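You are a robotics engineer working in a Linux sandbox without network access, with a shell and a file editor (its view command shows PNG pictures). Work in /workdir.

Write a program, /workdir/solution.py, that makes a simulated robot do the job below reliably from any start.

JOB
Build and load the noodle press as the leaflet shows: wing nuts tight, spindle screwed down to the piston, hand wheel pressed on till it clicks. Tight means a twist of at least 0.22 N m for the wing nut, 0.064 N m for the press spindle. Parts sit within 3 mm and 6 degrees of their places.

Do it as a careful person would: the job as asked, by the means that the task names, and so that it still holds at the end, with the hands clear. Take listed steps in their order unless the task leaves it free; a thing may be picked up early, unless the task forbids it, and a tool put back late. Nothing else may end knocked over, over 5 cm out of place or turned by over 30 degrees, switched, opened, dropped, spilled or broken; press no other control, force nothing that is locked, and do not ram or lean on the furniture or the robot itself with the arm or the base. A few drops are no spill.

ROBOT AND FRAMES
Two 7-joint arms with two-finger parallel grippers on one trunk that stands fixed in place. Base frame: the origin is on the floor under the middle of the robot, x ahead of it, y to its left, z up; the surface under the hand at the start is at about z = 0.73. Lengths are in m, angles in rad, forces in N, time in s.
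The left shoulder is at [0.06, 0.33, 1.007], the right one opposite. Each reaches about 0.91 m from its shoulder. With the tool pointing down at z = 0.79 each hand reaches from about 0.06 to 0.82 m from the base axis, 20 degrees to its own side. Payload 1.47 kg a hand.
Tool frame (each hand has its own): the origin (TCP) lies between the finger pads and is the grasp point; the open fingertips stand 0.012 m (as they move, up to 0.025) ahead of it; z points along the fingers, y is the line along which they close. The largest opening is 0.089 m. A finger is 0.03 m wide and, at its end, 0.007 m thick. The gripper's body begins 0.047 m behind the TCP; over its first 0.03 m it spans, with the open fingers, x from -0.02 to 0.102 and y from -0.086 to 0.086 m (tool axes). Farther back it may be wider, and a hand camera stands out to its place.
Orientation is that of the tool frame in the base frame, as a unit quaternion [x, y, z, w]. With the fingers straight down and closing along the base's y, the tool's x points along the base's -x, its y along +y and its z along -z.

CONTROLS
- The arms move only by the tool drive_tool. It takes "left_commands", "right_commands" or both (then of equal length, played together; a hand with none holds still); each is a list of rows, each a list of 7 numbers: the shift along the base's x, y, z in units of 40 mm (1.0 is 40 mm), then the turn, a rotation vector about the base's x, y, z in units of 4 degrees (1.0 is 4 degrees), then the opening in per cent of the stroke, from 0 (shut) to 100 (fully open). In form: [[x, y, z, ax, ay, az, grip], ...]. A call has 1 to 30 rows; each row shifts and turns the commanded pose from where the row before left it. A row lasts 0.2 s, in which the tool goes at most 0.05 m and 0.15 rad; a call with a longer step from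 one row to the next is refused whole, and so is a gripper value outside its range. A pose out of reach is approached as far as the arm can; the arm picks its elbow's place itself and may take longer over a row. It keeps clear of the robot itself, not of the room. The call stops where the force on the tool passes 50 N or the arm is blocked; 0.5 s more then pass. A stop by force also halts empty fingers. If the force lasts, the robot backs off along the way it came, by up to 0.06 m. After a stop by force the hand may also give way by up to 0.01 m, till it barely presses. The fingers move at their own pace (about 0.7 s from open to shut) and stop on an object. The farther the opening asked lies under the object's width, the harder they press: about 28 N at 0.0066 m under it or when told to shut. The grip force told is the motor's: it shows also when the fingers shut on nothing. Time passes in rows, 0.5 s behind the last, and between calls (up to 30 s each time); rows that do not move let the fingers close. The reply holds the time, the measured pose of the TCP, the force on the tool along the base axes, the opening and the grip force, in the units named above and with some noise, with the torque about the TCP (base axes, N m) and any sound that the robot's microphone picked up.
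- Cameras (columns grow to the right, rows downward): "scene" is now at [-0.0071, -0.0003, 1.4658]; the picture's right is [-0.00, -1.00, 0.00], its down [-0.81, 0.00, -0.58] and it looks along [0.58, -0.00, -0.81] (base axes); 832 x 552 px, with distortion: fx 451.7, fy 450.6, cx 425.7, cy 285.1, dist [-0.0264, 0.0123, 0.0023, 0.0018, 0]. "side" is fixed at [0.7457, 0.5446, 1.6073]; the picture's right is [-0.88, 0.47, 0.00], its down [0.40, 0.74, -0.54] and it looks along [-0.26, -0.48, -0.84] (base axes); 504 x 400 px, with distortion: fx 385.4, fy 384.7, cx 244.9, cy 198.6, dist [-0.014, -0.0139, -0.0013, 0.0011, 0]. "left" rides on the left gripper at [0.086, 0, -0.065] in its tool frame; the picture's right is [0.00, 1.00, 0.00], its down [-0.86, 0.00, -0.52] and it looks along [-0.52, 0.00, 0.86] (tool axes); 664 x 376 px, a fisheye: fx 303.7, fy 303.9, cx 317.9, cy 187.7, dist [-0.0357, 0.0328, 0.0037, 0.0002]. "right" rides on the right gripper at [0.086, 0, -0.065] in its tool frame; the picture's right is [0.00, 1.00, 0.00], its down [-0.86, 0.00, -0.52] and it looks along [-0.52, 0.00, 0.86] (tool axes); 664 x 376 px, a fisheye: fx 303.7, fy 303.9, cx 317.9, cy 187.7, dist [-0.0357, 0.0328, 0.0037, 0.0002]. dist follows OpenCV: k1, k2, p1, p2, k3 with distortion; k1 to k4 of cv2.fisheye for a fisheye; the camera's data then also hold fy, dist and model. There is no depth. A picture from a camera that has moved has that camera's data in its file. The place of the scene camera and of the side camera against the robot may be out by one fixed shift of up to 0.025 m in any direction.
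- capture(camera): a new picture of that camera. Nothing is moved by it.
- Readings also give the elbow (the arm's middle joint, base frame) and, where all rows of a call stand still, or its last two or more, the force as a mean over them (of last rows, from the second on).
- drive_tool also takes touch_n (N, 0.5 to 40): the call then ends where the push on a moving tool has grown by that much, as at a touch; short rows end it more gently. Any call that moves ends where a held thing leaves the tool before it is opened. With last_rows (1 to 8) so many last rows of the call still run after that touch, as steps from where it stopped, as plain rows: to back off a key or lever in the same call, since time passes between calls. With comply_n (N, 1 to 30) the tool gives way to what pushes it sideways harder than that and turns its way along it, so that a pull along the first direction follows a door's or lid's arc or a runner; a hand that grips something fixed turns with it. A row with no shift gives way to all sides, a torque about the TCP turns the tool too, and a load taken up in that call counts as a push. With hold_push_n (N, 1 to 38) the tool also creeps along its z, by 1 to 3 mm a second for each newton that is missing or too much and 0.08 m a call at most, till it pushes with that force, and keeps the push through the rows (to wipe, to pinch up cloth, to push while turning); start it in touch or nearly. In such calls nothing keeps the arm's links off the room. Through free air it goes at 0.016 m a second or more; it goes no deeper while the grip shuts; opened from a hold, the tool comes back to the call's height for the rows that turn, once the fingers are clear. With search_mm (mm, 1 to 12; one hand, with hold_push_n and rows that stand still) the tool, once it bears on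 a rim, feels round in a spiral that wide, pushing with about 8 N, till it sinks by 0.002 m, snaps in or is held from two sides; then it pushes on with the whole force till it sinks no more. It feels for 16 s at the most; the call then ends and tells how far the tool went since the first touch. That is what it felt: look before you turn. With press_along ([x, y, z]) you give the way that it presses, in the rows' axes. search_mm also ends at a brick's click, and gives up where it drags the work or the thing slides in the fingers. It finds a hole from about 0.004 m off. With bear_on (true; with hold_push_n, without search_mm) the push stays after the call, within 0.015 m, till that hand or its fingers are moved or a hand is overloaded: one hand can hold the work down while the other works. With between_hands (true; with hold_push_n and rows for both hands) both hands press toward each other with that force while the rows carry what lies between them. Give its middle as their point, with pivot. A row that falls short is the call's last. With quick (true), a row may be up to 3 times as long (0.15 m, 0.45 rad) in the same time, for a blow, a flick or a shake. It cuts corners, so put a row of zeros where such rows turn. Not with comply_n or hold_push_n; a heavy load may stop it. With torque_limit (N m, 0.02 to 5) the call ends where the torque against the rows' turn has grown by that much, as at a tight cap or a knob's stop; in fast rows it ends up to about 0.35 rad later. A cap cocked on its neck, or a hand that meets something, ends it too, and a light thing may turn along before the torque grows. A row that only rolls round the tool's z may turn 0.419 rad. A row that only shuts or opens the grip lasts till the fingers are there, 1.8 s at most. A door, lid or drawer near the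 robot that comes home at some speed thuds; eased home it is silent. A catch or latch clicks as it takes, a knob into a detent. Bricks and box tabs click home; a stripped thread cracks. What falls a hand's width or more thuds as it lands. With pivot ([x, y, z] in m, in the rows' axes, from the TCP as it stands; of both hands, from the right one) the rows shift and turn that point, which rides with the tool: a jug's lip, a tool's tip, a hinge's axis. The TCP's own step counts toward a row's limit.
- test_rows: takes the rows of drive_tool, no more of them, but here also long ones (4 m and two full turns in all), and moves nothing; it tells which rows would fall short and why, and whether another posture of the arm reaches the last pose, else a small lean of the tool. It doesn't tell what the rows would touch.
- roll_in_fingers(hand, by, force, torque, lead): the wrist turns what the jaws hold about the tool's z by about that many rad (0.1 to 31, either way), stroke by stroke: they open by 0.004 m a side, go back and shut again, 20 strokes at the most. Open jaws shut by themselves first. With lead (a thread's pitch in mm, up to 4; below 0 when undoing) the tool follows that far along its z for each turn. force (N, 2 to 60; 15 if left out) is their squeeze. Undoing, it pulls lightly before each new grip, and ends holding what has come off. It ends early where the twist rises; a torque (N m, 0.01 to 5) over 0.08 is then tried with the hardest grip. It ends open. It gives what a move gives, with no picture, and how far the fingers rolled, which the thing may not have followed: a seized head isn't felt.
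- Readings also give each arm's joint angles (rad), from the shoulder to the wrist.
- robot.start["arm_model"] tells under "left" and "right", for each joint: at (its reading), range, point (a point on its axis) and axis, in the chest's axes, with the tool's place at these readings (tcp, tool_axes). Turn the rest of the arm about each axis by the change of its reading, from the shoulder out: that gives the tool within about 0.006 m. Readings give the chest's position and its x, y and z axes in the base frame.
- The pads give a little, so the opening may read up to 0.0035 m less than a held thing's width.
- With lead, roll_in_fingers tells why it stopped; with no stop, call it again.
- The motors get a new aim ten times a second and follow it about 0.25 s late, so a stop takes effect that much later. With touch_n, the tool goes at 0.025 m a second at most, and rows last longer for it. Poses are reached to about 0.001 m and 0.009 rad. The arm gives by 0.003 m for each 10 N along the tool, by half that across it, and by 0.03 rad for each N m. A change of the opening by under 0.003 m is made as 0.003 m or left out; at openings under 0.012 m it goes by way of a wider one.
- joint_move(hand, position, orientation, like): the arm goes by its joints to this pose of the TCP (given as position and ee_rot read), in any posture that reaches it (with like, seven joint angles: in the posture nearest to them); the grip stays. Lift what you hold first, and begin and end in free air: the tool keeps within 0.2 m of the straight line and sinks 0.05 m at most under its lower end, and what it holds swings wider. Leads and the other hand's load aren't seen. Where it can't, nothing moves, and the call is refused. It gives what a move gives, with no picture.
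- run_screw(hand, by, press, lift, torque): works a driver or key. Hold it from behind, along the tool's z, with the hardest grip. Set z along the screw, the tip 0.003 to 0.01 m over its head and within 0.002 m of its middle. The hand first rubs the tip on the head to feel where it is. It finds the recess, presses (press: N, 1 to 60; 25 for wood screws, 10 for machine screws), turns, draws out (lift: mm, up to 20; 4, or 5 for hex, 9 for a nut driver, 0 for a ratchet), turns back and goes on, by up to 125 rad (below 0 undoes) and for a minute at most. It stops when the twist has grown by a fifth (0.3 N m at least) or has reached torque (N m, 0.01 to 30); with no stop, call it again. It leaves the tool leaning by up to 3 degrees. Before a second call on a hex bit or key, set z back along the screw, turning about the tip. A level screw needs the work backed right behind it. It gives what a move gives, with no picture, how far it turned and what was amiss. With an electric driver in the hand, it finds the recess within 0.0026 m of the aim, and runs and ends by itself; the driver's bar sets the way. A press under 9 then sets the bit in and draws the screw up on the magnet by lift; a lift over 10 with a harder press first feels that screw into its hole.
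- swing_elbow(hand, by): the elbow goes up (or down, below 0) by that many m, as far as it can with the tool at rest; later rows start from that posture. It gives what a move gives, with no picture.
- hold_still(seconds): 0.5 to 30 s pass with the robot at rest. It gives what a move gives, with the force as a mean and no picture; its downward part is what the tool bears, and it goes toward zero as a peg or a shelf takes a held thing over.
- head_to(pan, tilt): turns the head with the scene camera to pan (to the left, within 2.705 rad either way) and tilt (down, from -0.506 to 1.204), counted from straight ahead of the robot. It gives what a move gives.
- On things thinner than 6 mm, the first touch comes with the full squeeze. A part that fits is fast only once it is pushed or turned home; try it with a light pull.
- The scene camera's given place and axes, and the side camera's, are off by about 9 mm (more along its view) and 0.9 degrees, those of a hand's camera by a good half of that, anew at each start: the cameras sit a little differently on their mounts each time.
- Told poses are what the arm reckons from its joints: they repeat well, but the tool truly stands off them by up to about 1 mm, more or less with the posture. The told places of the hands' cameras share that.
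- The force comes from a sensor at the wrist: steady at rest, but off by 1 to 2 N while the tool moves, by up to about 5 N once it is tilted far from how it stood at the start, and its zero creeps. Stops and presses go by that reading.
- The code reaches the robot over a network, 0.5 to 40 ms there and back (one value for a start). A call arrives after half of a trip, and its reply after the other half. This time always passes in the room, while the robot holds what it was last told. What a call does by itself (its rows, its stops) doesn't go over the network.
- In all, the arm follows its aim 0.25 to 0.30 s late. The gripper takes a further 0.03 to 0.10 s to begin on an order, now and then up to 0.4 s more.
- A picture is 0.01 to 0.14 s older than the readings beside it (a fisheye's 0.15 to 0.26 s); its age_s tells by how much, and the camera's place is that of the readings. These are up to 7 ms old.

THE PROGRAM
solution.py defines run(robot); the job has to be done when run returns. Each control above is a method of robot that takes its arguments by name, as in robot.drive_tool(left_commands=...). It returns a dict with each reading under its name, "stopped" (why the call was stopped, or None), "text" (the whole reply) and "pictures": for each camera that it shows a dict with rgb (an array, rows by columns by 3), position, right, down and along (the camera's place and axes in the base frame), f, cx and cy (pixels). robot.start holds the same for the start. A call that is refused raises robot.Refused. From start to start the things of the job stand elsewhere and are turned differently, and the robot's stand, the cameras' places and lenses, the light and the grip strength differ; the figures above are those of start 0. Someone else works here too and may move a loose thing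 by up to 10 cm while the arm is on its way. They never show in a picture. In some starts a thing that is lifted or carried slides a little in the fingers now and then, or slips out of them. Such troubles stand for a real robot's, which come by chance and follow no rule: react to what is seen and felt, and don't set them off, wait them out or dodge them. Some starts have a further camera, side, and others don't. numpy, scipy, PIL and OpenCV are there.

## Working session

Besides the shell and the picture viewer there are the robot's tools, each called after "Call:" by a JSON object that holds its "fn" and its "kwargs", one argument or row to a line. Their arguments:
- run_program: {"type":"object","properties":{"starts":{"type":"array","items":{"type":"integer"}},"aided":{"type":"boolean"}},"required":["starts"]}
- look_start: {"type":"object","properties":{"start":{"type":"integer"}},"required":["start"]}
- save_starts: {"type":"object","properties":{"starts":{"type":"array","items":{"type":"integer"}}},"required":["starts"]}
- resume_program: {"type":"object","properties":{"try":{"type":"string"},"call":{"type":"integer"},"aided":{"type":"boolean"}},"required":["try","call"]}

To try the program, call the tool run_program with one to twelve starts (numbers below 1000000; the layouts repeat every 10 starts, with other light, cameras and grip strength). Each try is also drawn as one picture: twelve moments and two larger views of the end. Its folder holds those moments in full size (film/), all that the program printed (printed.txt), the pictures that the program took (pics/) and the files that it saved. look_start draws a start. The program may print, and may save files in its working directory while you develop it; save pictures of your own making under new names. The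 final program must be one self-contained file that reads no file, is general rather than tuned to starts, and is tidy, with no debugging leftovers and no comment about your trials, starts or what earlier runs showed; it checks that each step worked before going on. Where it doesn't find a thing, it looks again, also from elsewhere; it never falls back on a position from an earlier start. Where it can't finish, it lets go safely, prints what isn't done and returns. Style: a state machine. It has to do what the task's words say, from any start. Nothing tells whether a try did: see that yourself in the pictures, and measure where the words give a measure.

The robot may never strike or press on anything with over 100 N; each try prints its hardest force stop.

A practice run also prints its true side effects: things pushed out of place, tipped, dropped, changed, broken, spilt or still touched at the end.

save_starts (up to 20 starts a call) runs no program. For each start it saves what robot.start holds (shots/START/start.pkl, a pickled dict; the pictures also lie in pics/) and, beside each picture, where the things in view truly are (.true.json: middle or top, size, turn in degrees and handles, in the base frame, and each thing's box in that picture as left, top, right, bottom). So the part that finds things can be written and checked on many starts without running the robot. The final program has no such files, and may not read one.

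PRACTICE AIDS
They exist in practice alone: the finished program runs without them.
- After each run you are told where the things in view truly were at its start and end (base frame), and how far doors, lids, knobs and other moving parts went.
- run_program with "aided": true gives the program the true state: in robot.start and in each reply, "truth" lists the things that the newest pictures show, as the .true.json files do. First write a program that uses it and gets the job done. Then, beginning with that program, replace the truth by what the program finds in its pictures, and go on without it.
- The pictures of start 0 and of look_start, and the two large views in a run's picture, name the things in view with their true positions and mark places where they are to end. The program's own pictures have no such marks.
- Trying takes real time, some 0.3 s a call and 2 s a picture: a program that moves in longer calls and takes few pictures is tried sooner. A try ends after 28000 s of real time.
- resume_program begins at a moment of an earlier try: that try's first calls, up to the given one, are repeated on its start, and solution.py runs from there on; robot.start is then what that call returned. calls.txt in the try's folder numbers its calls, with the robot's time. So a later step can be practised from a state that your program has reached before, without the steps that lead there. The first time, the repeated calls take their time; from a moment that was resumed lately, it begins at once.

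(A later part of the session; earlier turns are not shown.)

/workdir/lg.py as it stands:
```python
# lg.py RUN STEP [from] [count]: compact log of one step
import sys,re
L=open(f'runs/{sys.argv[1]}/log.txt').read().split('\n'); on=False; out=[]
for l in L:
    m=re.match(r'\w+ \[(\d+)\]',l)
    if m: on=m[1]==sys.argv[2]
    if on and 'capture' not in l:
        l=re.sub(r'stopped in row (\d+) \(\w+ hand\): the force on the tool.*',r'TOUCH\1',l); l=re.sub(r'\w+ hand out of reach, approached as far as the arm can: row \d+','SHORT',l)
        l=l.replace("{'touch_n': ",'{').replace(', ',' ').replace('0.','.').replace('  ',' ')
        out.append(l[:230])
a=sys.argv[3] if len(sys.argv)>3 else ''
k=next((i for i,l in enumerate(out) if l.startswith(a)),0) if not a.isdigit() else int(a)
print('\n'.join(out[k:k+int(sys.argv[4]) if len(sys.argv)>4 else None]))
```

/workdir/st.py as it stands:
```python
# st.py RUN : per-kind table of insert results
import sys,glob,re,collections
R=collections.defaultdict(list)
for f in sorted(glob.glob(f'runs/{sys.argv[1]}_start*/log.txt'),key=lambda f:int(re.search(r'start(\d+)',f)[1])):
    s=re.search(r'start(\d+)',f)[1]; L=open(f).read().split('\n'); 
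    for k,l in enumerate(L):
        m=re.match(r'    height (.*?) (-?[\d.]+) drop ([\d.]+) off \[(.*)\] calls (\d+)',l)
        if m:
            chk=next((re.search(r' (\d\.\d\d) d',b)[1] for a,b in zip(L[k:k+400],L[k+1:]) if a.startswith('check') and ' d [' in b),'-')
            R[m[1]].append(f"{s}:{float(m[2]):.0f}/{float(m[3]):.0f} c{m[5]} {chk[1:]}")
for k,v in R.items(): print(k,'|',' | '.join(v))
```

Call:
{"fn": "run_program", "kwargs": {
  "starts": [0,1,2,3,4,5,6,7,8,9],
  "aided": true
}}

```text
start 0: the program ran to its end; ended at 1657 s after 711 calls; force stops 0; side effects: none; picture: runs/016_start0/film.png
truly, at the start (base frame, m): noodle press base middle [0.456, 0.031, 0.818], turned 1.0 degrees; noodle bowl middle [0.58, 0.177, 0.744], turned -83.0 degrees; bamboo sieve middle [0.555, 0.314, 0.749], turned -61.0 degrees; short pillar middle [0.665, 0.088, 0.755], turned -99.0 degrees; long pillar middle [0.428, 0.248, 0.765], turned -55.0 degrees; short pillar middle [0.765, 0.251, 0.755], turned 142.0 degrees; long pillar middle [0.374, 0.172, 0.765], turned 70.0 degrees; ring yoke middle [0.69, -0.053, 0.736], turned -90.0 degrees; press bridge middle [0.768, -0.02, 0.74], turned -90.0 degrees; brass die middle [0.414, -0.338, 0.742], turned 101.0 degrees; copper die middle [0.55, -0.33, 0.742], turned 149.0 degrees; black die middle [0.597, -0.16, 0.742], turned 90.0 degrees; red seal middle [0.717, -0.232, 0.756], turned -87.0 degrees; brass barrel middle [0.637, 0.324, 0.755], turned 178.0 degrees; rice dough middle [0.904, 0.259, 0.754], turned -66.0 degrees; wooden piston middle [0.728, 0.381, 0.742], turned 96.0 degrees
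truly, at the end (base frame, m): noodle press base middle [0.456, 0.031, 0.818], turned 1.0 degrees; noodle bowl middle [0.457, 0.044, 0.758], turned -67.0 degrees; bamboo sieve middle [0.457, 0.044, 0.767], turned -90.0 degrees; short pillar middle [0.362, 0.042, 0.769], turned 172.0 degrees; long pillar middle [0.428, 0.248, 0.765], turned -55.0 degrees; short pillar middle [0.551, 0.045, 0.769], turned 99.0 degrees; long pillar middle [0.374, 0.172, 0.765], turned 70.0 degrees; ring yoke middle [0.457, 0.043, 0.8], turned 1.0 degrees; press bridge middle [0.768, -0.02, 0.74], turned -90.0 degrees; brass die middle [0.458, 0.043, 0.806], turned 149.0 degrees; copper die middle [0.368, -0.002, 0.756], turned -151.0 degrees; black die middle [0.544, 0.0, 0.756], turned 121.0 degrees; red seal middle [0.458, 0.043, 0.808], turned -119.0 degrees; brass barrel middle [0.637, 0.324, 0.755], turned 178.0 degrees; rice dough middle [0.904, 0.259, 0.754], turned -66.0 degrees; wooden piston middle [0.728, 0.381, 0.742], turned 96.0 degrees
done 8 t 1657.2 cpu 205 MB 276

start 1: the program ran to its end; ended at 1602 s after 694 calls; force stops 0; side effects: none; picture: runs/016_start1/film.png
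truly, at the start (base frame, m): noodle press base middle [0.568, -0.02, 0.818], turned -90.0 degrees; noodle bowl middle [0.55, 0.2, 0.744], turned -111.0 degrees; bamboo sieve middle [0.313, 0.135, 0.749], turned -74.0 degrees; short pillar middle [0.393, 0.23, 0.755], turned -13.0 degrees; long pillar middle [0.783, 0.345, 0.765], turned 30.0 degrees; short pillar middle [0.447, 0.07, 0.755], turned 80.0 degrees; long pillar middle [0.725, 0.325, 0.765], turned -58.0 degrees; ring yoke middle [0.691, -0.045, 0.736], turned 98.0 degrees; press bridge middle [0.768, -0.02, 0.74], turned -90.0 degrees; brass die middle [0.425, -0.048, 0.742], turned -71.0 degrees; copper die middle [0.585, -0.307, 0.742], turned -142.0 degrees; black die middle [0.415, -0.155, 0.742], turned -141.0 degrees; red seal middle [0.713, -0.258, 0.756], turned -75.0 degrees; brass barrel middle [0.694, 0.459, 0.755], turned -30.0 degrees; rice dough middle [0.696, 0.115, 0.754], turned 16.0 degrees; wooden piston middle [0.55, 0.334, 0.742], turned 165.0 degrees
truly, at the end (base frame, m): noodle press base middle [0.568, -0.02, 0.818], turned -90.0 degrees; noodle bowl middle [0.582, -0.02, 0.758], turned -22.0 degrees; bamboo sieve middle [0.582, -0.02, 0.767], turned -105.0 degrees; short pillar middle [0.581, -0.115, 0.769], turned -102.0 degrees; long pillar middle [0.783, 0.345, 0.765], turned 30.0 degrees; short pillar middle [0.581, 0.076, 0.769], turned 61.0 degrees; long pillar middle [0.725, 0.325, 0.765], turned -58.0 degrees; ring yoke middle [0.581, -0.02, 0.8], turned -90.0 degrees; press bridge middle [0.768, -0.02, 0.74], turned -90.0 degrees; brass die middle [0.582, -0.021, 0.806], turned -87.0 degrees; copper die middle [0.536, 0.068, 0.756], turned -173.0 degrees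; black die middle [0.536, -0.108, 0.756], turned -51.0 degrees; red seal middle [0.583, -0.022, 0.808], turned 45.0 degrees; brass barrel middle [0.694, 0.459, 0.755], turned -30.0 degrees; rice dough middle [0.696, 0.115, 0.754], turned 16.0 degrees; wooden piston middle [0.55, 0.334, 0.742], turned 165.0 degrees
done 8 t 1601.8 cpu 211 MB 277

start 2: the program ran to its end; ended at 1959 s after 1021 calls; force stops 0; side effects: none; picture: runs/016_start2/film.png
truly, at the start (base frame, m): noodle press base middle [0.56, -0.063, 0.818], turned -88.0 degrees; noodle bowl middle [0.33, 0.102, 0.744], turned -74.0 degrees; bamboo sieve middle [0.44, 0.366, 0.749], turned -87.0 degrees; short pillar middle [0.584, 0.129, 0.755], turned -59.0 degrees; long pillar middle [0.578, 0.208, 0.765], turned -27.0 degrees; short pillar middle [0.866, 0.302, 0.755], turned 169.0 degrees; long pillar middle [0.489, 0.255, 0.765], turned -165.0 degrees; ring yoke middle [0.689, -0.014, 0.736], turned -88.0 degrees; press bridge middle [0.761, 0.036, 0.74], turned -93.0 degrees; brass die middle [0.413, -0.098, 0.742], turned -148.0 degrees; copper die middle [0.485, -0.362, 0.742], turned -24.0 degrees; black die middle [0.564, -0.278, 0.742], turned 16.0 degrees; red seal middle [0.721, -0.245, 0.756], turned -90.0 degrees; brass barrel middle [0.585, 0.325, 0.755], turned -7.0 degrees; rice dough middle [0.627, 0.385, 0.754], turned 40.0 degrees; wooden piston middle [0.737, 0.341, 0.742], turned -125.0 degrees
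truly, at the end (base frame, m): noodle press base middle [0.56, -0.063, 0.818], turned -88.0 degrees; noodle bowl middle [0.573, -0.065, 0.759], turned -178.0 degrees; bamboo sieve middle [0.573, -0.064, 0.767], turned -130.0 degrees; short pillar middle [0.57, 0.033, 0.769], turned 39.0 degrees; long pillar middle [0.569, 0.032, 0.841], turned -36.0 degrees; short pillar middle [0.575, -0.158, 0.769], turned 164.0 degrees; long pillar middle [0.576, -0.158, 0.841], turned -133.0 degrees; ring yoke middle [0.572, -0.063, 0.8], turned 92.0 degrees; press bridge middle [0.573, -0.063, 0.886], turned -88.0 degrees; brass die middle [0.571, -0.064, 0.806], turned -145.0 degrees; copper die middle [0.525, 0.024, 0.756], turned -144.0 degrees; black die middle [0.529, -0.152, 0.756], turned 47.0 degrees; red seal middle [0.571, -0.064, 0.808], turned -124.0 degrees; brass barrel middle [0.571, -0.063, 0.835], turned -65.0 degrees; rice dough middle [0.57, -0.064, 0.822], turned -17.0 degrees; wooden piston middle [0.572, -0.064, 0.858], turned -166.0 degrees
done 17 t 1958.8 cpu 73 MB 269

start 3: the program ran to its end; ended at 2499 s after 1250 calls; force stops 0; side effects: none; picture: runs/016_start3/film.png
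truly, at the start (base frame, m): noodle press base middle [0.461, 0.093, 0.818], turned 10.0 degrees; noodle bowl middle [0.414, 0.28, 0.744], turned 59.0 degrees; bamboo sieve middle [0.536, 0.267, 0.749], turned -99.0 degrees; short pillar middle [0.744, 0.477, 0.755], turned 32.0 degrees; long pillar middle [0.83, 0.326, 0.765], turned 124.0 degrees; short pillar middle [0.599, 0.312, 0.755], turned 179.0 degrees; long pillar middle [0.78, 0.364, 0.765], turned -146.0 degrees; ring yoke middle [0.7, -0.008, 0.736], turned -90.0 degrees; press bridge middle [0.768, 0.03, 0.74], turned -90.0 degrees; brass die middle [0.59, -0.067, 0.742], turned 89.0 degrees; copper die middle [0.294, -0.195, 0.742], turned -22.0 degrees; black die middle [0.501, -0.066, 0.742], turned 150.0 degrees; red seal middle [0.718, -0.22, 0.756], turned -87.0 degrees; brass barrel middle [0.651, 0.238, 0.755], turned 66.0 degrees; rice dough middle [0.568, 0.441, 0.754], turned 123.0 degrees; wooden piston middle [0.656, 0.338, 0.742], turned 168.0 degrees
truly, at the end (base frame, m): noodle press base middle [0.461, 0.093, 0.818], turned 10.0 degrees; noodle bowl middle [0.46, 0.107, 0.758], turned 10.0 degrees; bamboo sieve middle [0.459, 0.107, 0.767], turned -119.0 degrees; short pillar middle [0.552, 0.123, 0.769], turned -51.0 degrees; long pillar middle [0.553, 0.123, 0.841], turned 103.0 degrees; short pillar middle [0.365, 0.089, 0.769], turned 88.0 degrees; long pillar middle [0.366, 0.089, 0.841], turned -180.0 degrees; ring yoke middle [0.459, 0.106, 0.8], turned 10.0 degrees; press bridge middle [0.459, 0.106, 0.886], turned 10.0 degrees; brass die middle [0.46, 0.105, 0.806], turned 100.0 degrees; copper die middle [0.38, 0.046, 0.756], turned 127.0 degrees; black die middle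 [0.553, 0.077, 0.756], turned -94.0 degrees; red seal middle [0.459, 0.106, 0.808], turned 33.0 degrees; brass barrel middle [0.46, 0.105, 0.835], turned 45.0 degrees; rice dough middle [0.459, 0.105, 0.822], turned 89.0 degrees; wooden piston middle [0.459, 0.105, 0.858], turned 134.0 degrees
done 15 t 2498.6 cpu 184 MB 278

start 4: the program ran to its end; ended at 802 s after 400 calls; force stops 0; side effects: none; picture: runs/016_start4/film.png
truly, at the start (base frame, m): noodle press base middle [0.463, -0.094, 0.818], turned 178.0 degrees; noodle bowl middle [0.393, 0.25, 0.744], turned 4.0 degrees; bamboo sieve middle [0.59, 0.108, 0.749], turned 97.0 degrees; short pillar middle [0.516, 0.051, 0.755], turned -52.0 degrees; long pillar middle [0.574, 0.331, 0.765], turned -109.0 degrees; short pillar middle [0.723, 0.434, 0.755], turned 152.0 degrees; long pillar middle [0.601, 0.197, 0.765], turned 33.0 degrees; ring yoke middle [0.684, -0.071, 0.736], turned -89.0 degrees; press bridge middle [0.768, -0.02, 0.74], turned -90.0 degrees; brass die middle [0.525, -0.265, 0.742], turned 3.0 degrees; copper die middle [0.384, -0.306, 0.742], turned 78.0 degrees; black die middle [0.466, -0.387, 0.742], turned -120.0 degrees; red seal middle [0.721, -0.245, 0.756], turned -90.0 degrees; brass barrel middle [0.374, 0.104, 0.755], turned -31.0 degrees; rice dough middle [0.83, 0.276, 0.754], turned -128.0 degrees; wooden piston middle [0.626, 0.339, 0.742], turned -13.0 degrees
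truly, at the end (base frame, m): noodle press base middle [0.463, -0.094, 0.818], turned 178.0 degrees; noodle bowl middle [0.464, -0.107, 0.758], turned 62.0 degrees; bamboo sieve middle [0.463, -0.107, 0.767], turned 96.0 degrees; short pillar middle [0.557, -0.109, 0.769], turned -102.0 degrees; long pillar middle [0.574, 0.331, 0.765], turned -109.0 degrees; short pillar middle [0.368, -0.104, 0.769], turned 58.0 degrees; long pillar middle [0.601, 0.197, 0.765], turned 33.0 degrees; ring yoke middle [0.463, -0.106, 0.8], turned -2.0 degrees; press bridge middle [0.768, -0.02, 0.74], turned -90.0 degrees; brass die middle [0.463, -0.106, 0.806], turned 17.0 degrees; copper die middle [0.552, -0.063, 0.756], turned -58.0 degrees; black die middle [0.377, -0.059, 0.756], turned 137.0 degrees; red seal middle [0.73, -0.243, 0.756], turned -80.0 degrees; brass barrel middle [0.374, 0.104, 0.755], turned -31.0 degrees; rice dough middle [0.83, 0.276, 0.754], turned -128.0 degrees; wooden piston middle [0.626, 0.339, 0.742], turned -13.0 degrees
done 8 t 801.8 cpu 36 MB 178

start 5: the program ran to its end; ended at 975 s after 454 calls; force stops 0; side effects: none; picture: runs/016_start5/film.png
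truly, at the start (base frame, m): noodle press base middle [0.438, -0.114, 0.818], turned -6.0 degrees; noodle bowl middle [0.376, 0.27, 0.744], turned -34.0 degrees; bamboo sieve middle [0.516, 0.209, 0.749], turned -165.0 degrees; short pillar middle [0.557, -0.005, 0.755], turned -72.0 degrees; long pillar middle [0.647, 0.262, 0.765], turned 83.0 degrees; short pillar middle [0.573, 0.139, 0.755], turned 83.0 degrees; long pillar middle [0.619, 0.396, 0.765], turned 165.0 degrees; ring yoke middle [0.688, 0.019, 0.736], turned -90.0 degrees; press bridge middle [0.767, 0.022, 0.74], turned -91.0 degrees; brass die middle [0.531, -0.238, 0.742], turned -93.0 degrees; copper die middle [0.507, -0.314, 0.742], turned -90.0 degrees; black die middle [0.622, -0.178, 0.742], turned -10.0 degrees; red seal middle [0.806, -0.195, 0.756], turned -118.0 degrees; brass barrel middle [0.736, 0.462, 0.755], turned -92.0 degrees; rice dough middle [0.764, 0.221, 0.754], turned -92.0 degrees; wooden piston middle [0.569, 0.3, 0.742], turned -116.0 degrees
truly, at the end (base frame, m): noodle press base middle [0.438, -0.114, 0.818], turned -6.0 degrees; noodle bowl middle [0.439, -0.099, 0.758], turned -55.0 degrees; bamboo sieve middle [0.439, -0.1, 0.767], turned 153.0 degrees; short pillar middle [0.346, -0.091, 0.769], turned -148.0 degrees; long pillar middle [0.647, 0.262, 0.765], turned 83.0 degrees; short pillar middle [0.535, -0.11, 0.769], turned 41.0 degrees; long pillar middle [0.619, 0.396, 0.765], turned 165.0 degrees; ring yoke middle [0.439, -0.101, 0.8], turned 174.0 degrees; press bridge middle [0.767, 0.022, 0.74], turned -91.0 degrees; brass die middle [0.44, -0.101, 0.806], turned -84.0 degrees; copper die middle [0.347, -0.137, 0.756], turned 97.0 degrees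; black die middle [0.523, -0.155, 0.756], turned 13.0 degrees; red seal middle [0.41, 0.083, 0.732], turned -43.0 degrees; brass barrel middle [0.736, 0.462, 0.755], turned -92.0 degrees; rice dough middle [0.764, 0.221, 0.754], turned -92.0 degrees; wooden piston middle [0.569, 0.3, 0.742], turned -116.0 degrees
done 8 t 975.1 cpu 60 MB 272

start 6: the program ran to its end; ended at 997 s after 444 calls; force stops 0; side effects: none; picture: runs/016_start6/film.png
truly, at the start (base frame, m): noodle press base middle [0.574, -0.014, 0.818], turned -89.0 degrees; noodle bowl middle [0.543, 0.194, 0.744], turned -99.0 degrees; bamboo sieve middle [0.533, 0.363, 0.749], turned 121.0 degrees; short pillar middle [0.415, 0.07, 0.755], turned -9.0 degrees; long pillar middle [0.805, 0.262, 0.765], turned -155.0 degrees; short pillar middle [0.659, 0.214, 0.755], turned 32.0 degrees; long pillar middle [0.361, 0.121, 0.765], turned 123.0 degrees; ring yoke middle [0.689, -0.029, 0.736], turned -90.0 degrees; press bridge middle [0.768, -0.02, 0.74], turned -90.0 degrees; brass die middle [0.437, -0.353, 0.742], turned 84.0 degrees; copper die middle [0.36, -0.264, 0.742], turned 33.0 degrees; black die middle [0.377, -0.159, 0.742], turned 123.0 degrees; red seal middle [0.732, -0.243, 0.756], turned -101.0 degrees; brass barrel middle [0.634, 0.31, 0.755], turned -114.0 degrees; rice dough middle [0.652, 0.152, 0.754], turned -96.0 degrees; wooden piston middle [0.746, 0.172, 0.742], turned -6.0 degrees
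truly, at the end (base frame, m): noodle press base middle [0.574, -0.014, 0.818], turned -89.0 degrees; noodle bowl middle [0.587, -0.014, 0.758], turned -8.0 degrees; bamboo sieve middle [0.587, -0.015, 0.767], turned 92.0 degrees; short pillar middle [0.589, -0.109, 0.769], turned -82.0 degrees; long pillar middle [0.805, 0.262, 0.765], turned -155.0 degrees; short pillar middle [0.585, 0.081, 0.769], turned 80.0 degrees; long pillar middle [0.361, 0.121, 0.765], turned 123.0 degrees; ring yoke middle [0.587, -0.014, 0.8], turned 91.0 degrees; press bridge middle [0.768, -0.02, 0.74], turned -90.0 degrees; brass die middle [0.587, -0.014, 0.806], turned 132.0 degrees; copper die middle [0.54, 0.073, 0.756], turned 80.0 degrees; black die middle [0.544, -0.103, 0.756], turned -146.0 degrees; red seal middle [0.612, -0.082, 0.746], turned 138.0 degrees; brass barrel middle [0.634, 0.31, 0.755], turned -114.0 degrees; rice dough middle [0.652, 0.152, 0.754], turned -96.0 degrees; wooden piston middle [0.746, 0.172, 0.742], turned -6.0 degrees
done 8 t 996.6 cpu 83 MB 264

start 7: the program ran to its end; ended at 2016 s after 1076 calls; force stops 0; side effects: none; picture: runs/016_start7/film.png
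truly, at the start (base frame, m): noodle press base middle [0.551, 0.048, 0.818], turned -85.0 degrees; noodle bowl middle [0.445, 0.281, 0.744], turned -176.0 degrees; bamboo sieve middle [0.581, 0.412, 0.749], turned 83.0 degrees; short pillar middle [0.677, 0.478, 0.755], turned -28.0 degrees; long pillar middle [0.413, 0.054, 0.765], turned 80.0 degrees; short pillar middle [0.802, 0.317, 0.755], turned -62.0 degrees; long pillar middle [0.511, 0.411, 0.765], turned -160.0 degrees; ring yoke middle [0.688, 0.058, 0.736], turned -91.0 degrees; press bridge middle [0.763, 0.032, 0.74], turned -91.0 degrees; brass die middle [0.518, -0.262, 0.742], turned 90.0 degrees; copper die middle [0.774, -0.369, 0.742], turned -96.0 degrees; black die middle [0.388, -0.11, 0.742], turned -53.0 degrees; red seal middle [0.726, -0.191, 0.756], turned -93.0 degrees; brass barrel middle [0.679, 0.268, 0.755], turned 56.0 degrees; rice dough middle [0.747, 0.267, 0.754], turned 78.0 degrees; wooden piston middle [0.739, 0.43, 0.742], turned 169.0 degrees
truly, at the end (base frame, m): noodle press base middle [0.551, 0.048, 0.818], turned -85.0 degrees; noodle bowl middle [0.563, 0.049, 0.758], turned -82.0 degrees; bamboo sieve middle [0.563, 0.048, 0.767], turned 43.0 degrees; short pillar middle [0.572, -0.046, 0.769], turned -98.0 degrees; long pillar middle [0.556, 0.143, 0.841], turned 98.0 degrees; short pillar middle [0.556, 0.143, 0.769], turned -51.0 degrees; long pillar middle [0.571, -0.046, 0.841], turned 139.0 degrees; ring yoke middle [0.564, 0.048, 0.8], turned 94.0 degrees; press bridge middle [0.564, 0.048, 0.886], turned -85.0 degrees; brass die middle [0.564, 0.049, 0.806], turned 111.0 degrees; copper die middle [0.511, 0.132, 0.756], turned 29.0 degrees; black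 die middle [0.526, -0.043, 0.756], turned -138.0 degrees; red seal middle [0.563, 0.049, 0.808], turned -74.0 degrees; brass barrel middle [0.564, 0.049, 0.835], turned 30.0 degrees; rice dough middle [0.563, 0.05, 0.822], turned 35.0 degrees; wooden piston middle [0.563, 0.049, 0.858], turned 126.0 degrees
done 16 t 2016.2 cpu 81 MB 276

start 8: the program ran to its end; ended at 643 s after 323 calls; force stops 0; side effects: none; picture: runs/016_start8/film.png
truly, at the start (base frame, m): noodle press base middle [0.519, -0.115, 0.818], turned -90.0 degrees; noodle bowl middle [0.754, 0.315, 0.744], turned -147.0 degrees; bamboo sieve middle [0.607, 0.205, 0.749], turned -129.0 degrees; short pillar middle [0.396, 0.113, 0.755], turned 63.0 degrees; long pillar middle [0.422, -0.017, 0.765], turned -105.0 degrees; short pillar middle [0.73, 0.217, 0.755], turned 41.0 degrees; long pillar middle [0.461, 0.145, 0.765], turned -150.0 degrees; ring yoke middle [0.668, -0.066, 0.736], turned -96.0 degrees; press bridge middle [0.768, -0.12, 0.74], turned -90.0 degrees; brass die middle [0.381, -0.416, 0.742], turned -147.0 degrees; copper die middle [0.624, -0.37, 0.742], turned -111.0 degrees; black die middle [0.38, -0.284, 0.742], turned -61.0 degrees; red seal middle [0.721, -0.345, 0.756], turned -90.0 degrees; brass barrel middle [0.697, 0.141, 0.755], turned -159.0 degrees; rice dough middle [0.575, 0.117, 0.754], turned -26.0 degrees; wooden piston middle [0.333, 0.166, 0.742], turned 52.0 degrees
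truly, at the end (base frame, m): noodle press base middle [0.519, -0.115, 0.818], turned -90.0 degrees; noodle bowl middle [0.53, -0.114, 0.758], turned 137.0 degrees; bamboo sieve middle [0.531, -0.115, 0.767], turned -158.0 degrees; short pillar middle [0.531, -0.02, 0.769], turned -112.0 degrees; long pillar middle [0.422, -0.017, 0.765], turned -105.0 degrees; short pillar middle [0.532, -0.21, 0.769], turned 68.0 degrees; long pillar middle [0.461, 0.145, 0.765], turned -150.0 degrees; ring yoke middle [0.532, -0.116, 0.8], turned -89.0 degrees; press bridge middle [0.768, -0.12, 0.74], turned -90.0 degrees; brass die middle [0.532, -0.116, 0.806], turned -101.0 degrees; copper die middle [0.486, -0.027, 0.756], turned -140.0 degrees; black die middle [0.487, -0.204, 0.756], turned 44.0 degrees; red seal middle [0.737, -0.343, 0.756], turned -86.0 degrees; brass barrel middle [0.697, 0.141, 0.755], turned -159.0 degrees; rice dough middle [0.575, 0.117, 0.754], turned -26.0 degrees; wooden piston middle [0.333, 0.166, 0.742], turned 52.0 degrees
done 8 t 643.0 cpu 36 MB 179

start 9: the program ran to its end; ended at 2086 s after 1017 calls; force stops 0; side effects: none; picture: runs/016_start9/film.png
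truly, at the start (base frame, m): noodle press base middle [0.568, -0.02, 0.818], turned -90.0 degrees; noodle bowl middle [0.378, 0.286, 0.744], turned 107.0 degrees; bamboo sieve middle [0.779, 0.362, 0.749], turned -104.0 degrees; short pillar middle [0.479, 0.203, 0.755], turned -131.0 degrees; long pillar middle [0.509, 0.315, 0.765], turned 85.0 degrees; short pillar middle [0.609, 0.367, 0.755], turned -19.0 degrees; long pillar middle [0.584, 0.217, 0.765], turned 164.0 degrees; ring yoke middle [0.692, -0.029, 0.736], turned -93.0 degrees; press bridge middle [0.763, -0.023, 0.74], turned -88.0 degrees; brass die middle [0.469, -0.237, 0.742], turned -79.0 degrees; copper die middle [0.383, -0.208, 0.742], turned 80.0 degrees; black die middle [0.408, -0.326, 0.742], turned -164.0 degrees; red seal middle [0.732, -0.232, 0.756], turned -84.0 degrees; brass barrel middle [0.61, 0.283, 0.755], turned -163.0 degrees; rice dough middle [0.7, 0.122, 0.754], turned -136.0 degrees; wooden piston middle [0.4, 0.077, 0.742], turned 6.0 degrees
truly, at the end (base frame, m): noodle press base middle [0.568, -0.02, 0.818], turned -90.0 degrees; noodle bowl middle [0.58, -0.019, 0.758], turned -118.0 degrees; bamboo sieve middle [0.581, -0.019, 0.767], turned -165.0 degrees; short pillar middle [0.581, 0.075, 0.769], turned -170.0 degrees; long pillar middle [0.581, -0.115, 0.841], turned -7.0 degrees; short pillar middle [0.58, -0.115, 0.769], turned 16.0 degrees; long pillar middle [0.581, 0.075, 0.841], turned 149.0 degrees; ring yoke middle [0.58, -0.02, 0.8], turned 90.0 degrees; press bridge middle [0.581, -0.02, 0.886], turned -90.0 degrees; brass die middle [0.58, -0.02, 0.806], turned -64.0 degrees; copper die middle [0.536, 0.068, 0.756], turned 125.0 degrees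; black die middle [0.535, -0.109, 0.756], turned 135.0 degrees; red seal middle [0.58, -0.019, 0.808], turned -132.0 degrees; brass barrel middle [0.581, -0.02, 0.835], turned 137.0 degrees; rice dough middle [0.581, -0.019, 0.822], turned -153.0 degrees; wooden piston middle [0.581, -0.02, 0.858], turned 1.0 degrees
done 18 t 2086.2 cpu 102 MB 282
```

```bash
cd /workdir; python3 st.py 016; for s in 0 1 2 3 4 5 6 7 8 9; do echo "== $s"; grep -a "^PRINT" runs/016_start$s/log.txt | cut -c7-90 | uniq -c; done
```

```text
bowl | 0:0/0 c2  | 1:-0/0 c2  | 2:1/0 c2  | 3:-0/0 c2  | 4:0/0 c2  | 5:2/0 c8  | 6:-0/0 c2  | 7:-0/0 c2  | 8:-0/0 c2  | 9:0/0 c2 
copper die | 0:-0/0 c2  | 1:-0/0 c4  | 2:0/0 c6  | 3:0/0 c2  | 4:0/0 c2  | 5:1/0 c22  | 6:0/0 c6  | 7:-0/0 c8  | 8:-0/0 c6  | 9:-0/0 c4 
black die | 0:-0/0 c6  | 1:0/0 c4  | 2:-0/0 c13  | 3:1/0 c6  | 4:-0/0 c2  | 5:0/0 c2  | 6:1/0 c8  | 7:-0/0 c4  | 8:0/0 c4  | 9:0/0 c6 
sieve | 0:-1/0 c2  | 1:-1/0 c2  | 2:0/0 c2  | 3:-1/0 c2  | 4:-1/0 c2  | 5:-1/0 c2  | 6:-1/0 c2  | 7:-1/0 c2  | 8:-1/0 c2  | 9:-1/0 c2 
short pillar | 0:1/3 c7  | 0:2/3 c17  | 1:19/18 c5  | 1:18/18 c5  | 2:3/3 c6  | 2:2/3 c6  | 3:2/3 c8  | 3:2/3 c7  | 4:4/3 c7  | 4:18/18 c9  | 5:2/3 c6  | 5:3/3 c6  | 6:19/18 c5  | 6:18/18 c11  | 7:3/3 c6  | 7:18/18 c5  | 8:18/18 c5  | 8:19/18 c5  | 9:18/18 c5  | 9:18/18 c5 
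yoke | 0:10/10 c5  | 1:0/0 c5  | 2:1/0 c7  | 3:1/0 c5  | 4:-0/0 c5  | 5:-0/0 c5  | 6:-0/0 c7  | 7:0/0 c5  | 8:-0/0 c5  | 9:1/0 c5 
brass die | 0:3/3 c2  | 1:3/3 c2  | 2:4/3 c2  | 3:3/3 c2  | 4:4/3 c2  | 5:3/3 c2  | 6:3/3 c2  | 7:3/3 c2  | 8:4/3 c2  | 9:4/3 c2 
seal | 0:-0/0 c2  | 1:-0/0 c2  | 2:2/0 c2  | 3:-0/0 c2  | 3:-1/0 c2  | 5:14/14 c2  | 7:-1/0 c2  | 9:0/0 c2 
spindle | 1:3/3 c2  | 2:-0/0 c2  | 3:3/3 c2  | 9:-1/0 c2 
barrel | 2:-0/0 c2  | 3:-0/0 c2  | 7:-0/0 c2  | 9:-0/0 c2 
dough | 2:39/40 c2  | 3:40/40 c2  | 7:40/40 c2  | 9:40/40 c2 
piston | 2:10/10 c2  | 3:9/10 c2  | 7:10/10 c2  | 9:11/10 c2 
long pillar | 2:5/6 c9  | 2:-0/0 c5  | 3:0/0 c2  | 3:-0/0 c9  | 3:4/3 c5  | 7:5/6 c5  | 7:5/6 c5  | 9:5/6 c16  | 9:-0/0 c5 
bridge | 2:0/0 c2  | 2:0/0 c5  | 3:-0/0 c2  | 3:1/0 c14  | 7:0/0 c2  | 7:0/0 c5  | 9:-0/0 c2  | 9:-0/0 c5 
wing nut | 2:-3/0 c17  | 2:0/0 c2  | 2:-2/0 c2  | 3:-3/0 c2  | 7:-2/0 c6  | 7:-0/0 c2  | 7:-4/0 c2  | 9:-3/0 c2  | 9:-2/0 c4 
wing nut screw | 2:-12/0 c33  | 2:-11/0 c1  | 2:-11/0 c15  | 2:-11/0 c19  | 2:-11/0 c8  | 2:-11/0 c14  | 2:-11/0 c4  | 2:-11/0 c4  | 3:-12/0 c24  | 3:-12/0 c4  | 3:-12/0 c1  | 3:-12/0 c5  | 3:-12/0 c5  | 3:-12/0 c1  | 3:-12/0 c4  | 3:-12/0 c1  | 3:-12/0 c4  | 3:-12/0 c4  | 7:-12/0 c34  | 7:-12/0 c4  | 7:-12/0 c1  | 7:-11/0 c5  | 7:-11/0 c5  | 7:-12/0 c1  | 7:-13/0 c30  | 7:-13/0 c1  | 7:-13/0 c4  | 7:-13/0 c4  | 7:-13/0 c10  | 7:-13/0 c1  | 7:-13/0 c4  | 7:-13/0 c4  | 9:-12/0 c54  | 9:-12/0 c34  | 9:-12/0 c4  | 9:-12/0 c15 
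wing nut tighten | 2:-11/0 c37  | 2:-11/0 c34  | 2:-11/0 c21  | 2:-11/0 c34  | 2:-11/0 c34  | 2:-11/0 c34  | 2:-11/0 c34  | 2:-11/0 c24  | 3:-11/0 c34  | 3:-12/0 c34  | 3:-11/0 c34  | 3:-11/0 c34  | 3:-12/0 c34  | 3:-12/0 c34  | 3:-11/0 c34  | 3:-12/0 c34  | 3:-11/0 c34  | 3:-12/0 c29  | 7:-11/0 c34  | 7:-11/0 c34  | 7:-11/0 c37  | 7:-12/0 c34  | 7:-11/0 c34  | 7:-11/0 c32  | 7:-13/0 c34  | 7:-13/0 c34  | 7:-13/0 c34  | 7:-13/0 c34  | 7:-13/0 c34  | 7:-13/0 c34  | 7:-13/0 c34  | 7:-13/0 c11  | 9:-12/0 c24  | 9:-12/0 c34  | 9:-12/0 c34  | 9:-12/0 c22 
spindle screw | 2:-15/0 c24  | 2:-8/0 c1  | 9:-21/0 c25  | 9:-21/0 c4  | 9:-21/0 c1 
spindle tighten | 2:-15/0 c11  | 2:-9/0 c9  | 9:-22/0 c34  | 9:-21/0 c34  | 9:-22/0 c24 
wheel | 9:-2/0 c8 
== 0
      1 yoke: the hand met something on its way to the part
      1 seal: the part is not seen where it was left
     10 seal: the part is not to be seen
      1 Not done: seal, barrel, dough, piston, long pillar, long pillar, bridge, wing nut, w
== 1
      1 seal: the part is not seen where it was left
     10 seal: the part is not to be seen
      1 Not done: seal, barrel, dough, piston, long pillar, long pillar, bridge, wing nut, w
== 2
      1 copper die: the part is no longer where it was
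      1 seal: the fingers did not shut on the part
      1 seal: no grasp reaches the part
      1 wing nut: the part is not seen where it was left
      2 spindle: the part is not seen where it was left
== 3
      1 brass die: the part is no longer where it was
      1 seal: the part is not seen where it was left
      6 seal: the part is not to be seen
      1 dough: stopped in row 13 (left hand): the held thing left the tool; the commanded po
      1 long pillar: the part does not go into its seat
== 4
      1 black die: stopped in row 7 (right hand): the held thing left the tool; the commande
      1 black die: the part is no longer where it was
      1 yoke: stopped in row 6 (right hand): the held thing left the tool; the commanded pos
      6 seal: the fingers did not shut on the part
      1 Not done: seal, barrel, dough, piston, long pillar, long pillar, bridge, wing nut, w
== 5
      1 bowl: the part is not seen where it was left
      1 seal: the fingers did not shut on the part
      5 seal: no grasp reaches the part
      1 Not done: seal, barrel, dough, piston, long pillar, long pillar, bridge, wing nut, w
== 6
      1 seal: stopped in row 14 (right hand): the held thing left the tool; the commanded po
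      5 seal: no grasp reaches the part
      1 Not done: seal, barrel, dough, piston, long pillar, long pillar, bridge, wing nut, w
== 7
      1 copper die: the part is not seen where it was left
      2 wing nut: the part is not seen where it was left
== 8
      6 seal: the fingers did not shut on the part
      1 Not done: seal, barrel, dough, piston, long pillar, long pillar, bridge, wing nut, w
== 9
      2 wing nut: the part is not seen where it was left
      1 spindle: the part is not seen where it was left
      8 wheel: the arm fell short
```

```bash
cd /workdir && echo "--- 0"; python3 lg.py 016_start0 8 0 52 | cut -c1-170; echo "--- 8"; python3 lg.py 016_start8 8 0 22 | cut -c1-170
```

```text
--- 0
choose [8] seal #204
 PLAN seal F right cost 2.2 (1.0 .6 .5) w .0112 lean -0/-0 tip [ . 14. 2.] drop .014 | sw0 r84 s.574 | sw0 r16 s.470 cpu .3
approach [8] seal #204
 #205 t431 r n25 [.2995 -.5 1.0992] F [-.74 -.7 .06] T [.05 -.09 .0] w .0608 .0 q [-42 -36  4  3 -8] 
 #206 t438 r n29 [.7032 -.2317 .8503] F [-.72 -.38 -.08] T [.05 -.08 .0] w .0238 .0 q [ -7 44 23 -17 -75] 
  fit seal .73 d [ .34 -.86 . ] rot [. . .] at [.7173 -.2322 .754]
take [8] seal #207
 #208 t440 r n5 [.7033 -.2325 .8323] F [-.7 -.41 -.05] T [.04 -.11 .0] w .0238 .1 q [ -7 46 22 -18 -75] 
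 #209 t442 r n10 {3.5} [.7032 -.2334 .7872] F [-.8 -.2 .1] T [.02 -.11 .01] w .0238 .0 q [ -6 49 21 -19 -74] 
 #210 t443 r n4 [.7032 -.2333 .7874] F [-.7 -.23 .04] T [.04 -.08 .01] w .0238 .1 q [ -6 49 21 -19 -74] 
  truth-belief [-.4 .2 . ]
  fit seal .46 d [.28 .27 . ] rot [. . .] at [.7176 -.232 .754]
 #212 t445 r n4 [.7034 -.2323 .7864] F [-.52 -.46 -.01] T [.07 -.06 .0] w .0238 .0 q [ -6 49 21 -19 -74] 
 #213 t448 r n14 {2.0} [.7035 -.2327 .7795] F [-.9 -.6 .4] T [.09 -.1 .0] w .0238 .0 q [ -6 50 21 -19 -74] TOUCH13
 #214 t449 r n4 [.7036 -.2327 .7795] F [-.71 -.55 .03] T [.06 -.07 .0] w .0238 .1 q [ -6 50 21 -19 -74] 
 #215 t451 r n3 [.7035 -.2327 .7797] F [-.64 -.55 .0] T [.06 -.09 .0] w .0109 28.0 q [ -6 50 21 -19 -74] 
  truth-belief [ .1 -.1 1. ]
  inhand seal .0015 .58 d [-.07 1.02 -1.24] rot [ .  -.66 . ]
carry [8] seal #216
 #217 t453 r n8 [.7032 -.2326 .815] F [-.81 -.46 -.05] T [.04 -.12 .0] w .0109 27.9 q [ -6 47 22 -18 -75] 
 #218 t457 r n19 [.4287 .0247 .8889] F [-.9 -.39 -.28] T [.08 -.13 .0] w .0109 27.5 q [ 16 14 30 -9 -10] 
  truth-belief [-1.2 .9 1.8]
 #220 t460 r n8 [.4435 .0506 .8738] F [-.52 -.46 -.53] T [.07 -.13 .0] w .0109 28.5 q [ 19 21 29 -13 -7] 
  truth-belief [-1.  1.  .9]
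align [8] seal #221
  inhand seal .0015 .61 d [ .05 -.02 -.18] rot [.  .56 . ]
  inhand seal .008 .61 d [ .05 -.02 -.18] rot [ .  .56 -. ]
  fit base .64 d [.31 .11 . ] rot [.  .  .11] at [.4573 .0302 .73]
  fit brass die .60 d [-.12 .07 . ] rot [. . .] at [.4571 .0438 .794]
loosen [8] seal #221
 #222 t461 r n5 [.4433 .0507 .8475] F [-.78 -.42 -.15] T [.08 -.13 .0] w .0109 28.3 q [ 19 24 28 -14 -6] 
 #223 t463 r n3 [.4434 .0507 .8475] F [-.88 -.49 -.05] T [.06 -.12 .0] w .0218 .1 q [ 19 24 28 -14 -6] 
insert [8] seal #223
 #224 t464 r n4 [.4387 .0542 .8477] F [-.93 -.5 -.34] T [.09 -.11 .0] w .0218 .1 q [ 20 24 28 -14 -5] 
 #225 t468 r n21 {3.5} [.4391 .0537 .8315] F [-.8 -.9 .1] T [.08 -.09 .0] w .0218 .0 q [ 20 25 28 -16 -5] TOUCH20
  height seal -.2 drop .0 off [ .17 -.1 ] calls 2 offset [ .15 -.2  .14]
release [8] seal #225
 #226 t470 r n3 [.4391 .0537 .8315] F [-1.14 -.51 -.17] T [.08 -.12 .0] w .0359 .0 q [ 20 25 28 -16 -5] 
 #227 t472 r n10 [.4391 .0543 .8812] F [-.89 -.47 -.18] T [.05 -.14 .0] w .0359 .0 q [ 19 21 29 -12 -7] 
check [8] seal #227
  truth-belief [ .7 -.5 . ]
  fit seal .44 d [ 1.76 -.55 . ] rot [. . .] at [.4591 .0429 .806]
 #229 t476 r n11 [.483 .0855 .9798] F [-.83 -.45 -.07] T [.08 -.1 .0] w .0885 .1 q [ 23 26 28 -13 -6] 
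  truth-belief [ .7 -.5 . ]
  fit seal .36 d [ 1.8 -.51 . ] rot [. . .] at [.4591 .0429 .806]
 #231 t480 r n17 [.5064 .0341 .9801] F [-1.01 -.56 -.24] T [.07 -.18 .0] w .0885 .0 q [25 21 17 -6 55] 
  truth-belief [ .7 -.5 . ]
  fit seal .33 d [ 1.81 -.57 . ] rot [. . .] at [.4591 .0429 .806]
 #233 t486 r n27 [.4265 .084 .9802] F [-.97 -.37 -.31] T [.04 -.16 .0] w .0885 .0 q [ 16 19 38 -12 -72] 
  truth-belief [ .7 -.5 . ]
  fit seal .34 d [ 1.68 -.47 . ] rot [. . .] at [.459 .043 .806]
 TROUBLE the part is not seen where it was left
--- 8
choose [8] seal #172
 PLAN seal F right cost 1.8 (1.0 .3 .5) w .0112 lean -0/-0 tip [ . 14. 2.] drop .014 | sw0 r-89 s.600 | sw0 r19 s.444 cpu .2
approach [8] seal #172
 #173 t367 r n24 [.7348 -.3445 .8522] F [-.16 -.23 .1] T [.0 -.04 .0] w .0332 .0 q [ 6 49 -13 10 84] 
  fit seal .78 d [-.31 .32 . ] rot [. . .] at [.7209 -.345 .754]
take [8] seal #174
 #175 t369 r n5 [.7348 -.345 .8334] F [-.23 -.27 .19] T [.01 -.02 .0] w .0332 .0 q [ 6 50 -12 10 84] 
 #176 t372 r n11 {3.5} [.7348 -.3448 .7889] F [-.1 .0 .2] T [-.02 -.01 .0] w .0332 .1 q [ 6 53 -12 11 83] 
 #177 t373 r n4 [.7348 -.3448 .789] F [-.12 -.09 .16] T [-.03 -.02 .0] w .0332 .0 q [ 6 53 -12 11 83] 
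  truth-belief [. . .]
  fit seal .63 d [-.04 -.02 . ] rot [. . .] at [.7209 -.345 .754]
 #179 t374 r n4 [.7351 -.345 .7867] F [-.2 -.04 .08] T [.0 -.04 .0] w .0332 .0 q [ 6 54 -12 11 83] 
 #180 t377 r n14 {2.0} [.7352 -.345 .7823] F [-.3 .2 .9] T [-.04 -.05 .0] w .0332 .0 q [ 6 54 -12 11 83] TOUCH11
 #181 t378 r n4 [.7352 -.3451 .7823] F [-.43 .12 .47] T [-.04 -.05 .0] w .0332 .0 q [ 6 54 -12 11 83] 
 #182 t380 r n3 [.7351 -.3451 .7827] F [-.39 -.01 .93] T [-.02 -.07 .0] w .0 21.7 q [ 6 54 -12 11 83] 
 TROUBLE the fingers did not shut on the part
PRINT seal: the fingers did not shut on the part
recover [8] seal #182
 #183 t381 r n3 [.7351 -.3451 .7827] F [-.2 -.27 .41] T [.03 -.04 .0] w .0328 .0 q [ 6 54 -12 11 83] 
 #184 t384 r n10 [.735 -.345 .8321] F [-.46 -.16 -.08] T [.02 -.07 .0] w .0328 .0 q [ 6 50 -12 11 84] 
search [8] seal #184
 #185 t387 r n13 [.6912 -.3856 .9796] F [-.32 -.22 .14] T [.0 .01 .0] w .0888 .0 q [ 9 35 -21 12 115] 
```

```bash
cd /workdir && cat ov.py cr.py && sed -n 1,80p vis.py
```

```text
# ov.py run n1 n2 ... : overlays ; no n -> list
exec(open('/workdir/vis.py').read())
run=sys.argv[1]; Ls=looks(run)
if len(sys.argv)==2: print([(n,L['state'],L['kind']) for n,L in Ls.items() if L['state']!='survey'])
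else:
    ns=[int(a) for a in sys.argv[2:] if a.isdigit()]; raw='raw' in sys.argv
    sheet([overlay(Ls[n],[] if raw else None,2 if len(ns)==1 else 1) for n in ns],2 if len(ns)>1 else 1)
# cr.py run:n ... : crops around the fingertips
exec(open('/workdir/vis.py').read())
ims=[]; C={}
for a in sys.argv[1:]:
    if ':' not in a: continue
    run,ns=a.split(':'); C.setdefault(run,looks(run))
    for n in ns.split(','):
        L=C[run][int(n)]; v=lview(L); c=v.project(carry(v.tool,np.array([[0,0,0.02]])))[0]; half=85; size=270
        s=size/2/half; M=np.array([[-s,0,size/2+s*c[0]],[0,-s,size/2+s*c[1]]])
        ims.append(label(cv2.warpAffine((255*(v.rgb/255)**0.7).astype(np.uint8),M,(size,size),flags=cv2.INTER_CUBIC),f'{run} #{n} w{L["opening"]}'))
sheet(ims,min(5,len(ims)))
import glob,pickle,json,time,sys
from PIL import Image
exec(''.join(open(f).read() for f in sorted(glob.glob('/workdir/src/*.py'))))
def mkview(c,mount=np.eye(4)):
    h=c['cam']; r=c['read']
    return View(c,frame(r[h+'_position'],Rotation.from_quat(r[h+'_ee_rot']).as_matrix()),r[h+'_width'],mount)
def crop(view,shape,pose,size=330,others=(),held=False,minhalf=0,more=()):
    px=view.project(carry(pose,shape.skin)); c=(px.min(0)+px.max(0))/2; half=max(minhalf,(px.max(0)-px.min(0)).max()/2*1.2+4)
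    s=size/2/half; M=np.array([[-s,0,size/2+s*c[0]],[0,-s,size/2+s*c[1]]])
    im=cv2.warpAffine((255*(view.rgb/255)**0.75).astype(np.uint8),M,(size,size),flags=cv2.INTER_CUBIC)
    for (sh,po,he),col in zip([(shape,pose,held)]+list(more),[(0,255,255),(255,0,255),(0,255,0)]*9):
        e=Edges(view,sh,po,others,0,he)
        for p in e.pixels@M[:,:2].T+M[:,2]: cv2.circle(im,(int(p[0]*16),int(p[1]*16)),14,col,-1,cv2.LINE_AA,4)
    return im
def sheet(ims,n,f='/workdir/tmp/a.png'):
    ims=list(ims)
    while len(ims)%n: ims.append(ims[0]*0)
    Image.fromarray(np.vstack([np.hstack(ims[k:k+n]) for k in range(0,len(ims),n)])).save(f)
def label(im,t):
    cv2.putText(im,t,(3,14),cv2.FONT_HERSHEY_SIMPLEX,0.45,(255,255,255),3); cv2.putText(im,t,(3,14),cv2.FONT_HERSHEY_SIMPLEX,0.45,(200,0,0),1); return im
TN={'noodle press base':'base','noodle bowl':'bowl','bamboo sieve':'sieve','ring yoke':'yoke','press bridge':'bridge','red seal':'seal','brass barrel':'barrel','rice dough':'dough','wooden piston':'piston'}
def truth(i):
    T={}
    for f in glob.glob(f'/workdir/shots/{i}/pics/*.true.json'):
        for t in json.load(open(f))['things']: T[(t['name'],tuple(t['centre']))]=t
    return [(TN.get(t['name'],t['name']),standing(*t['centre'][:2],t['foot_top_z'][0],t['yaw'])) for t in T.values()]
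def survey(i):
    M=pickle.load(open('/workdir/tmp/mounts.pkl','rb'))
    return [mkview(c,M[i,c['cam']]) for c in pickle.load(open(f'/workdir/runs/005_start{i}/pics.pkl','rb'))[1:]]
def looks(run):
    d=pickle.load(open(f'/workdir/runs/{run}/dev.pkl','rb')); out={}
    fs=[f for f in sorted(glob.glob(f'/workdir/runs/{run}/pics/*.json'),key=lambda f:int(f.split('/')[-1].split('_')[0])) if 'true' not in f and f.endswith(('left.json','right.json'))]
    fs=[f for f in fs if not f.split('/')[-1].startswith('000_')][-len(d['looks']):]
    for L,f in zip(d['looks'],fs): L['file']=f; L['pic']=json.load(open(f)); out[L['n']]=L
    return out
def lever(k,arm):
    r=pickle.load(open(f'/workdir/shots/{k}/start.pkl','rb')); p=r['pictures'][arm]
    return frame((np.array(p['position'])-r[arm+'_position'])@camera_axes(p))
def lview(L,mount=None):
    p=dict(L['pic']); p['rgb']=np.array(Image.open(L['file'][:-4]+'png').convert('RGB'))
    if mount is None:
        mount=L['mount']
        if np.linalg.norm(mount[:3,3])<0.05: mount=lever(0,L['arm'])@mount
    return View(p,L['tool'],L['opening'],mount)
def lthings(L): return [Thing(k,p) for k,p in L['things']]
def overlay(L,kinds=None,scale=1):
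    v=lview(L); im=cv2.resize((255*(v.rgb/255)**0.8).astype(np.uint8),None,fx=scale,fy=scale,interpolation=cv2.INTER_CUBIC); T=lthings(L)
    items=[(t.shape,t.pose,False) for t in T if (kinds is None or t.kind in kinds) and t.kind!='leaflet']
    if L['held'] is not None: items.append((SHAPES[L['kind']],L['tool']@L['held'],True))
    for sh,po,he in items:
        e=Edges(v,sh,po,[(s,p) for s,p,_ in items if p is not po],0,he)
        for p in (e.pixels+0.5)*scale-0.5: cv2.circle(im,(int(p[0]*16),int(p[1]*16)),10,(255,0,255) if he else (0,255,255),-1,cv2.LINE_AA,4)
    return label(np.ascontiguousarray(im[::-1,::-1]),f"#{L['n']} {L['state']} {L['kind']}")
def pre(k):
    d=pickle.load(open(f'/workdir/tmp/pre_{k}.pkl','rb'))
    Ls=[L for L in looks(f'011_start{k}').values() if L['state']=='survey'][:20]
    return [Thing(a,b) for a,b in d['things']],[lview(L,d['mounts'][L['arm']=='right']) for L in Ls]
```

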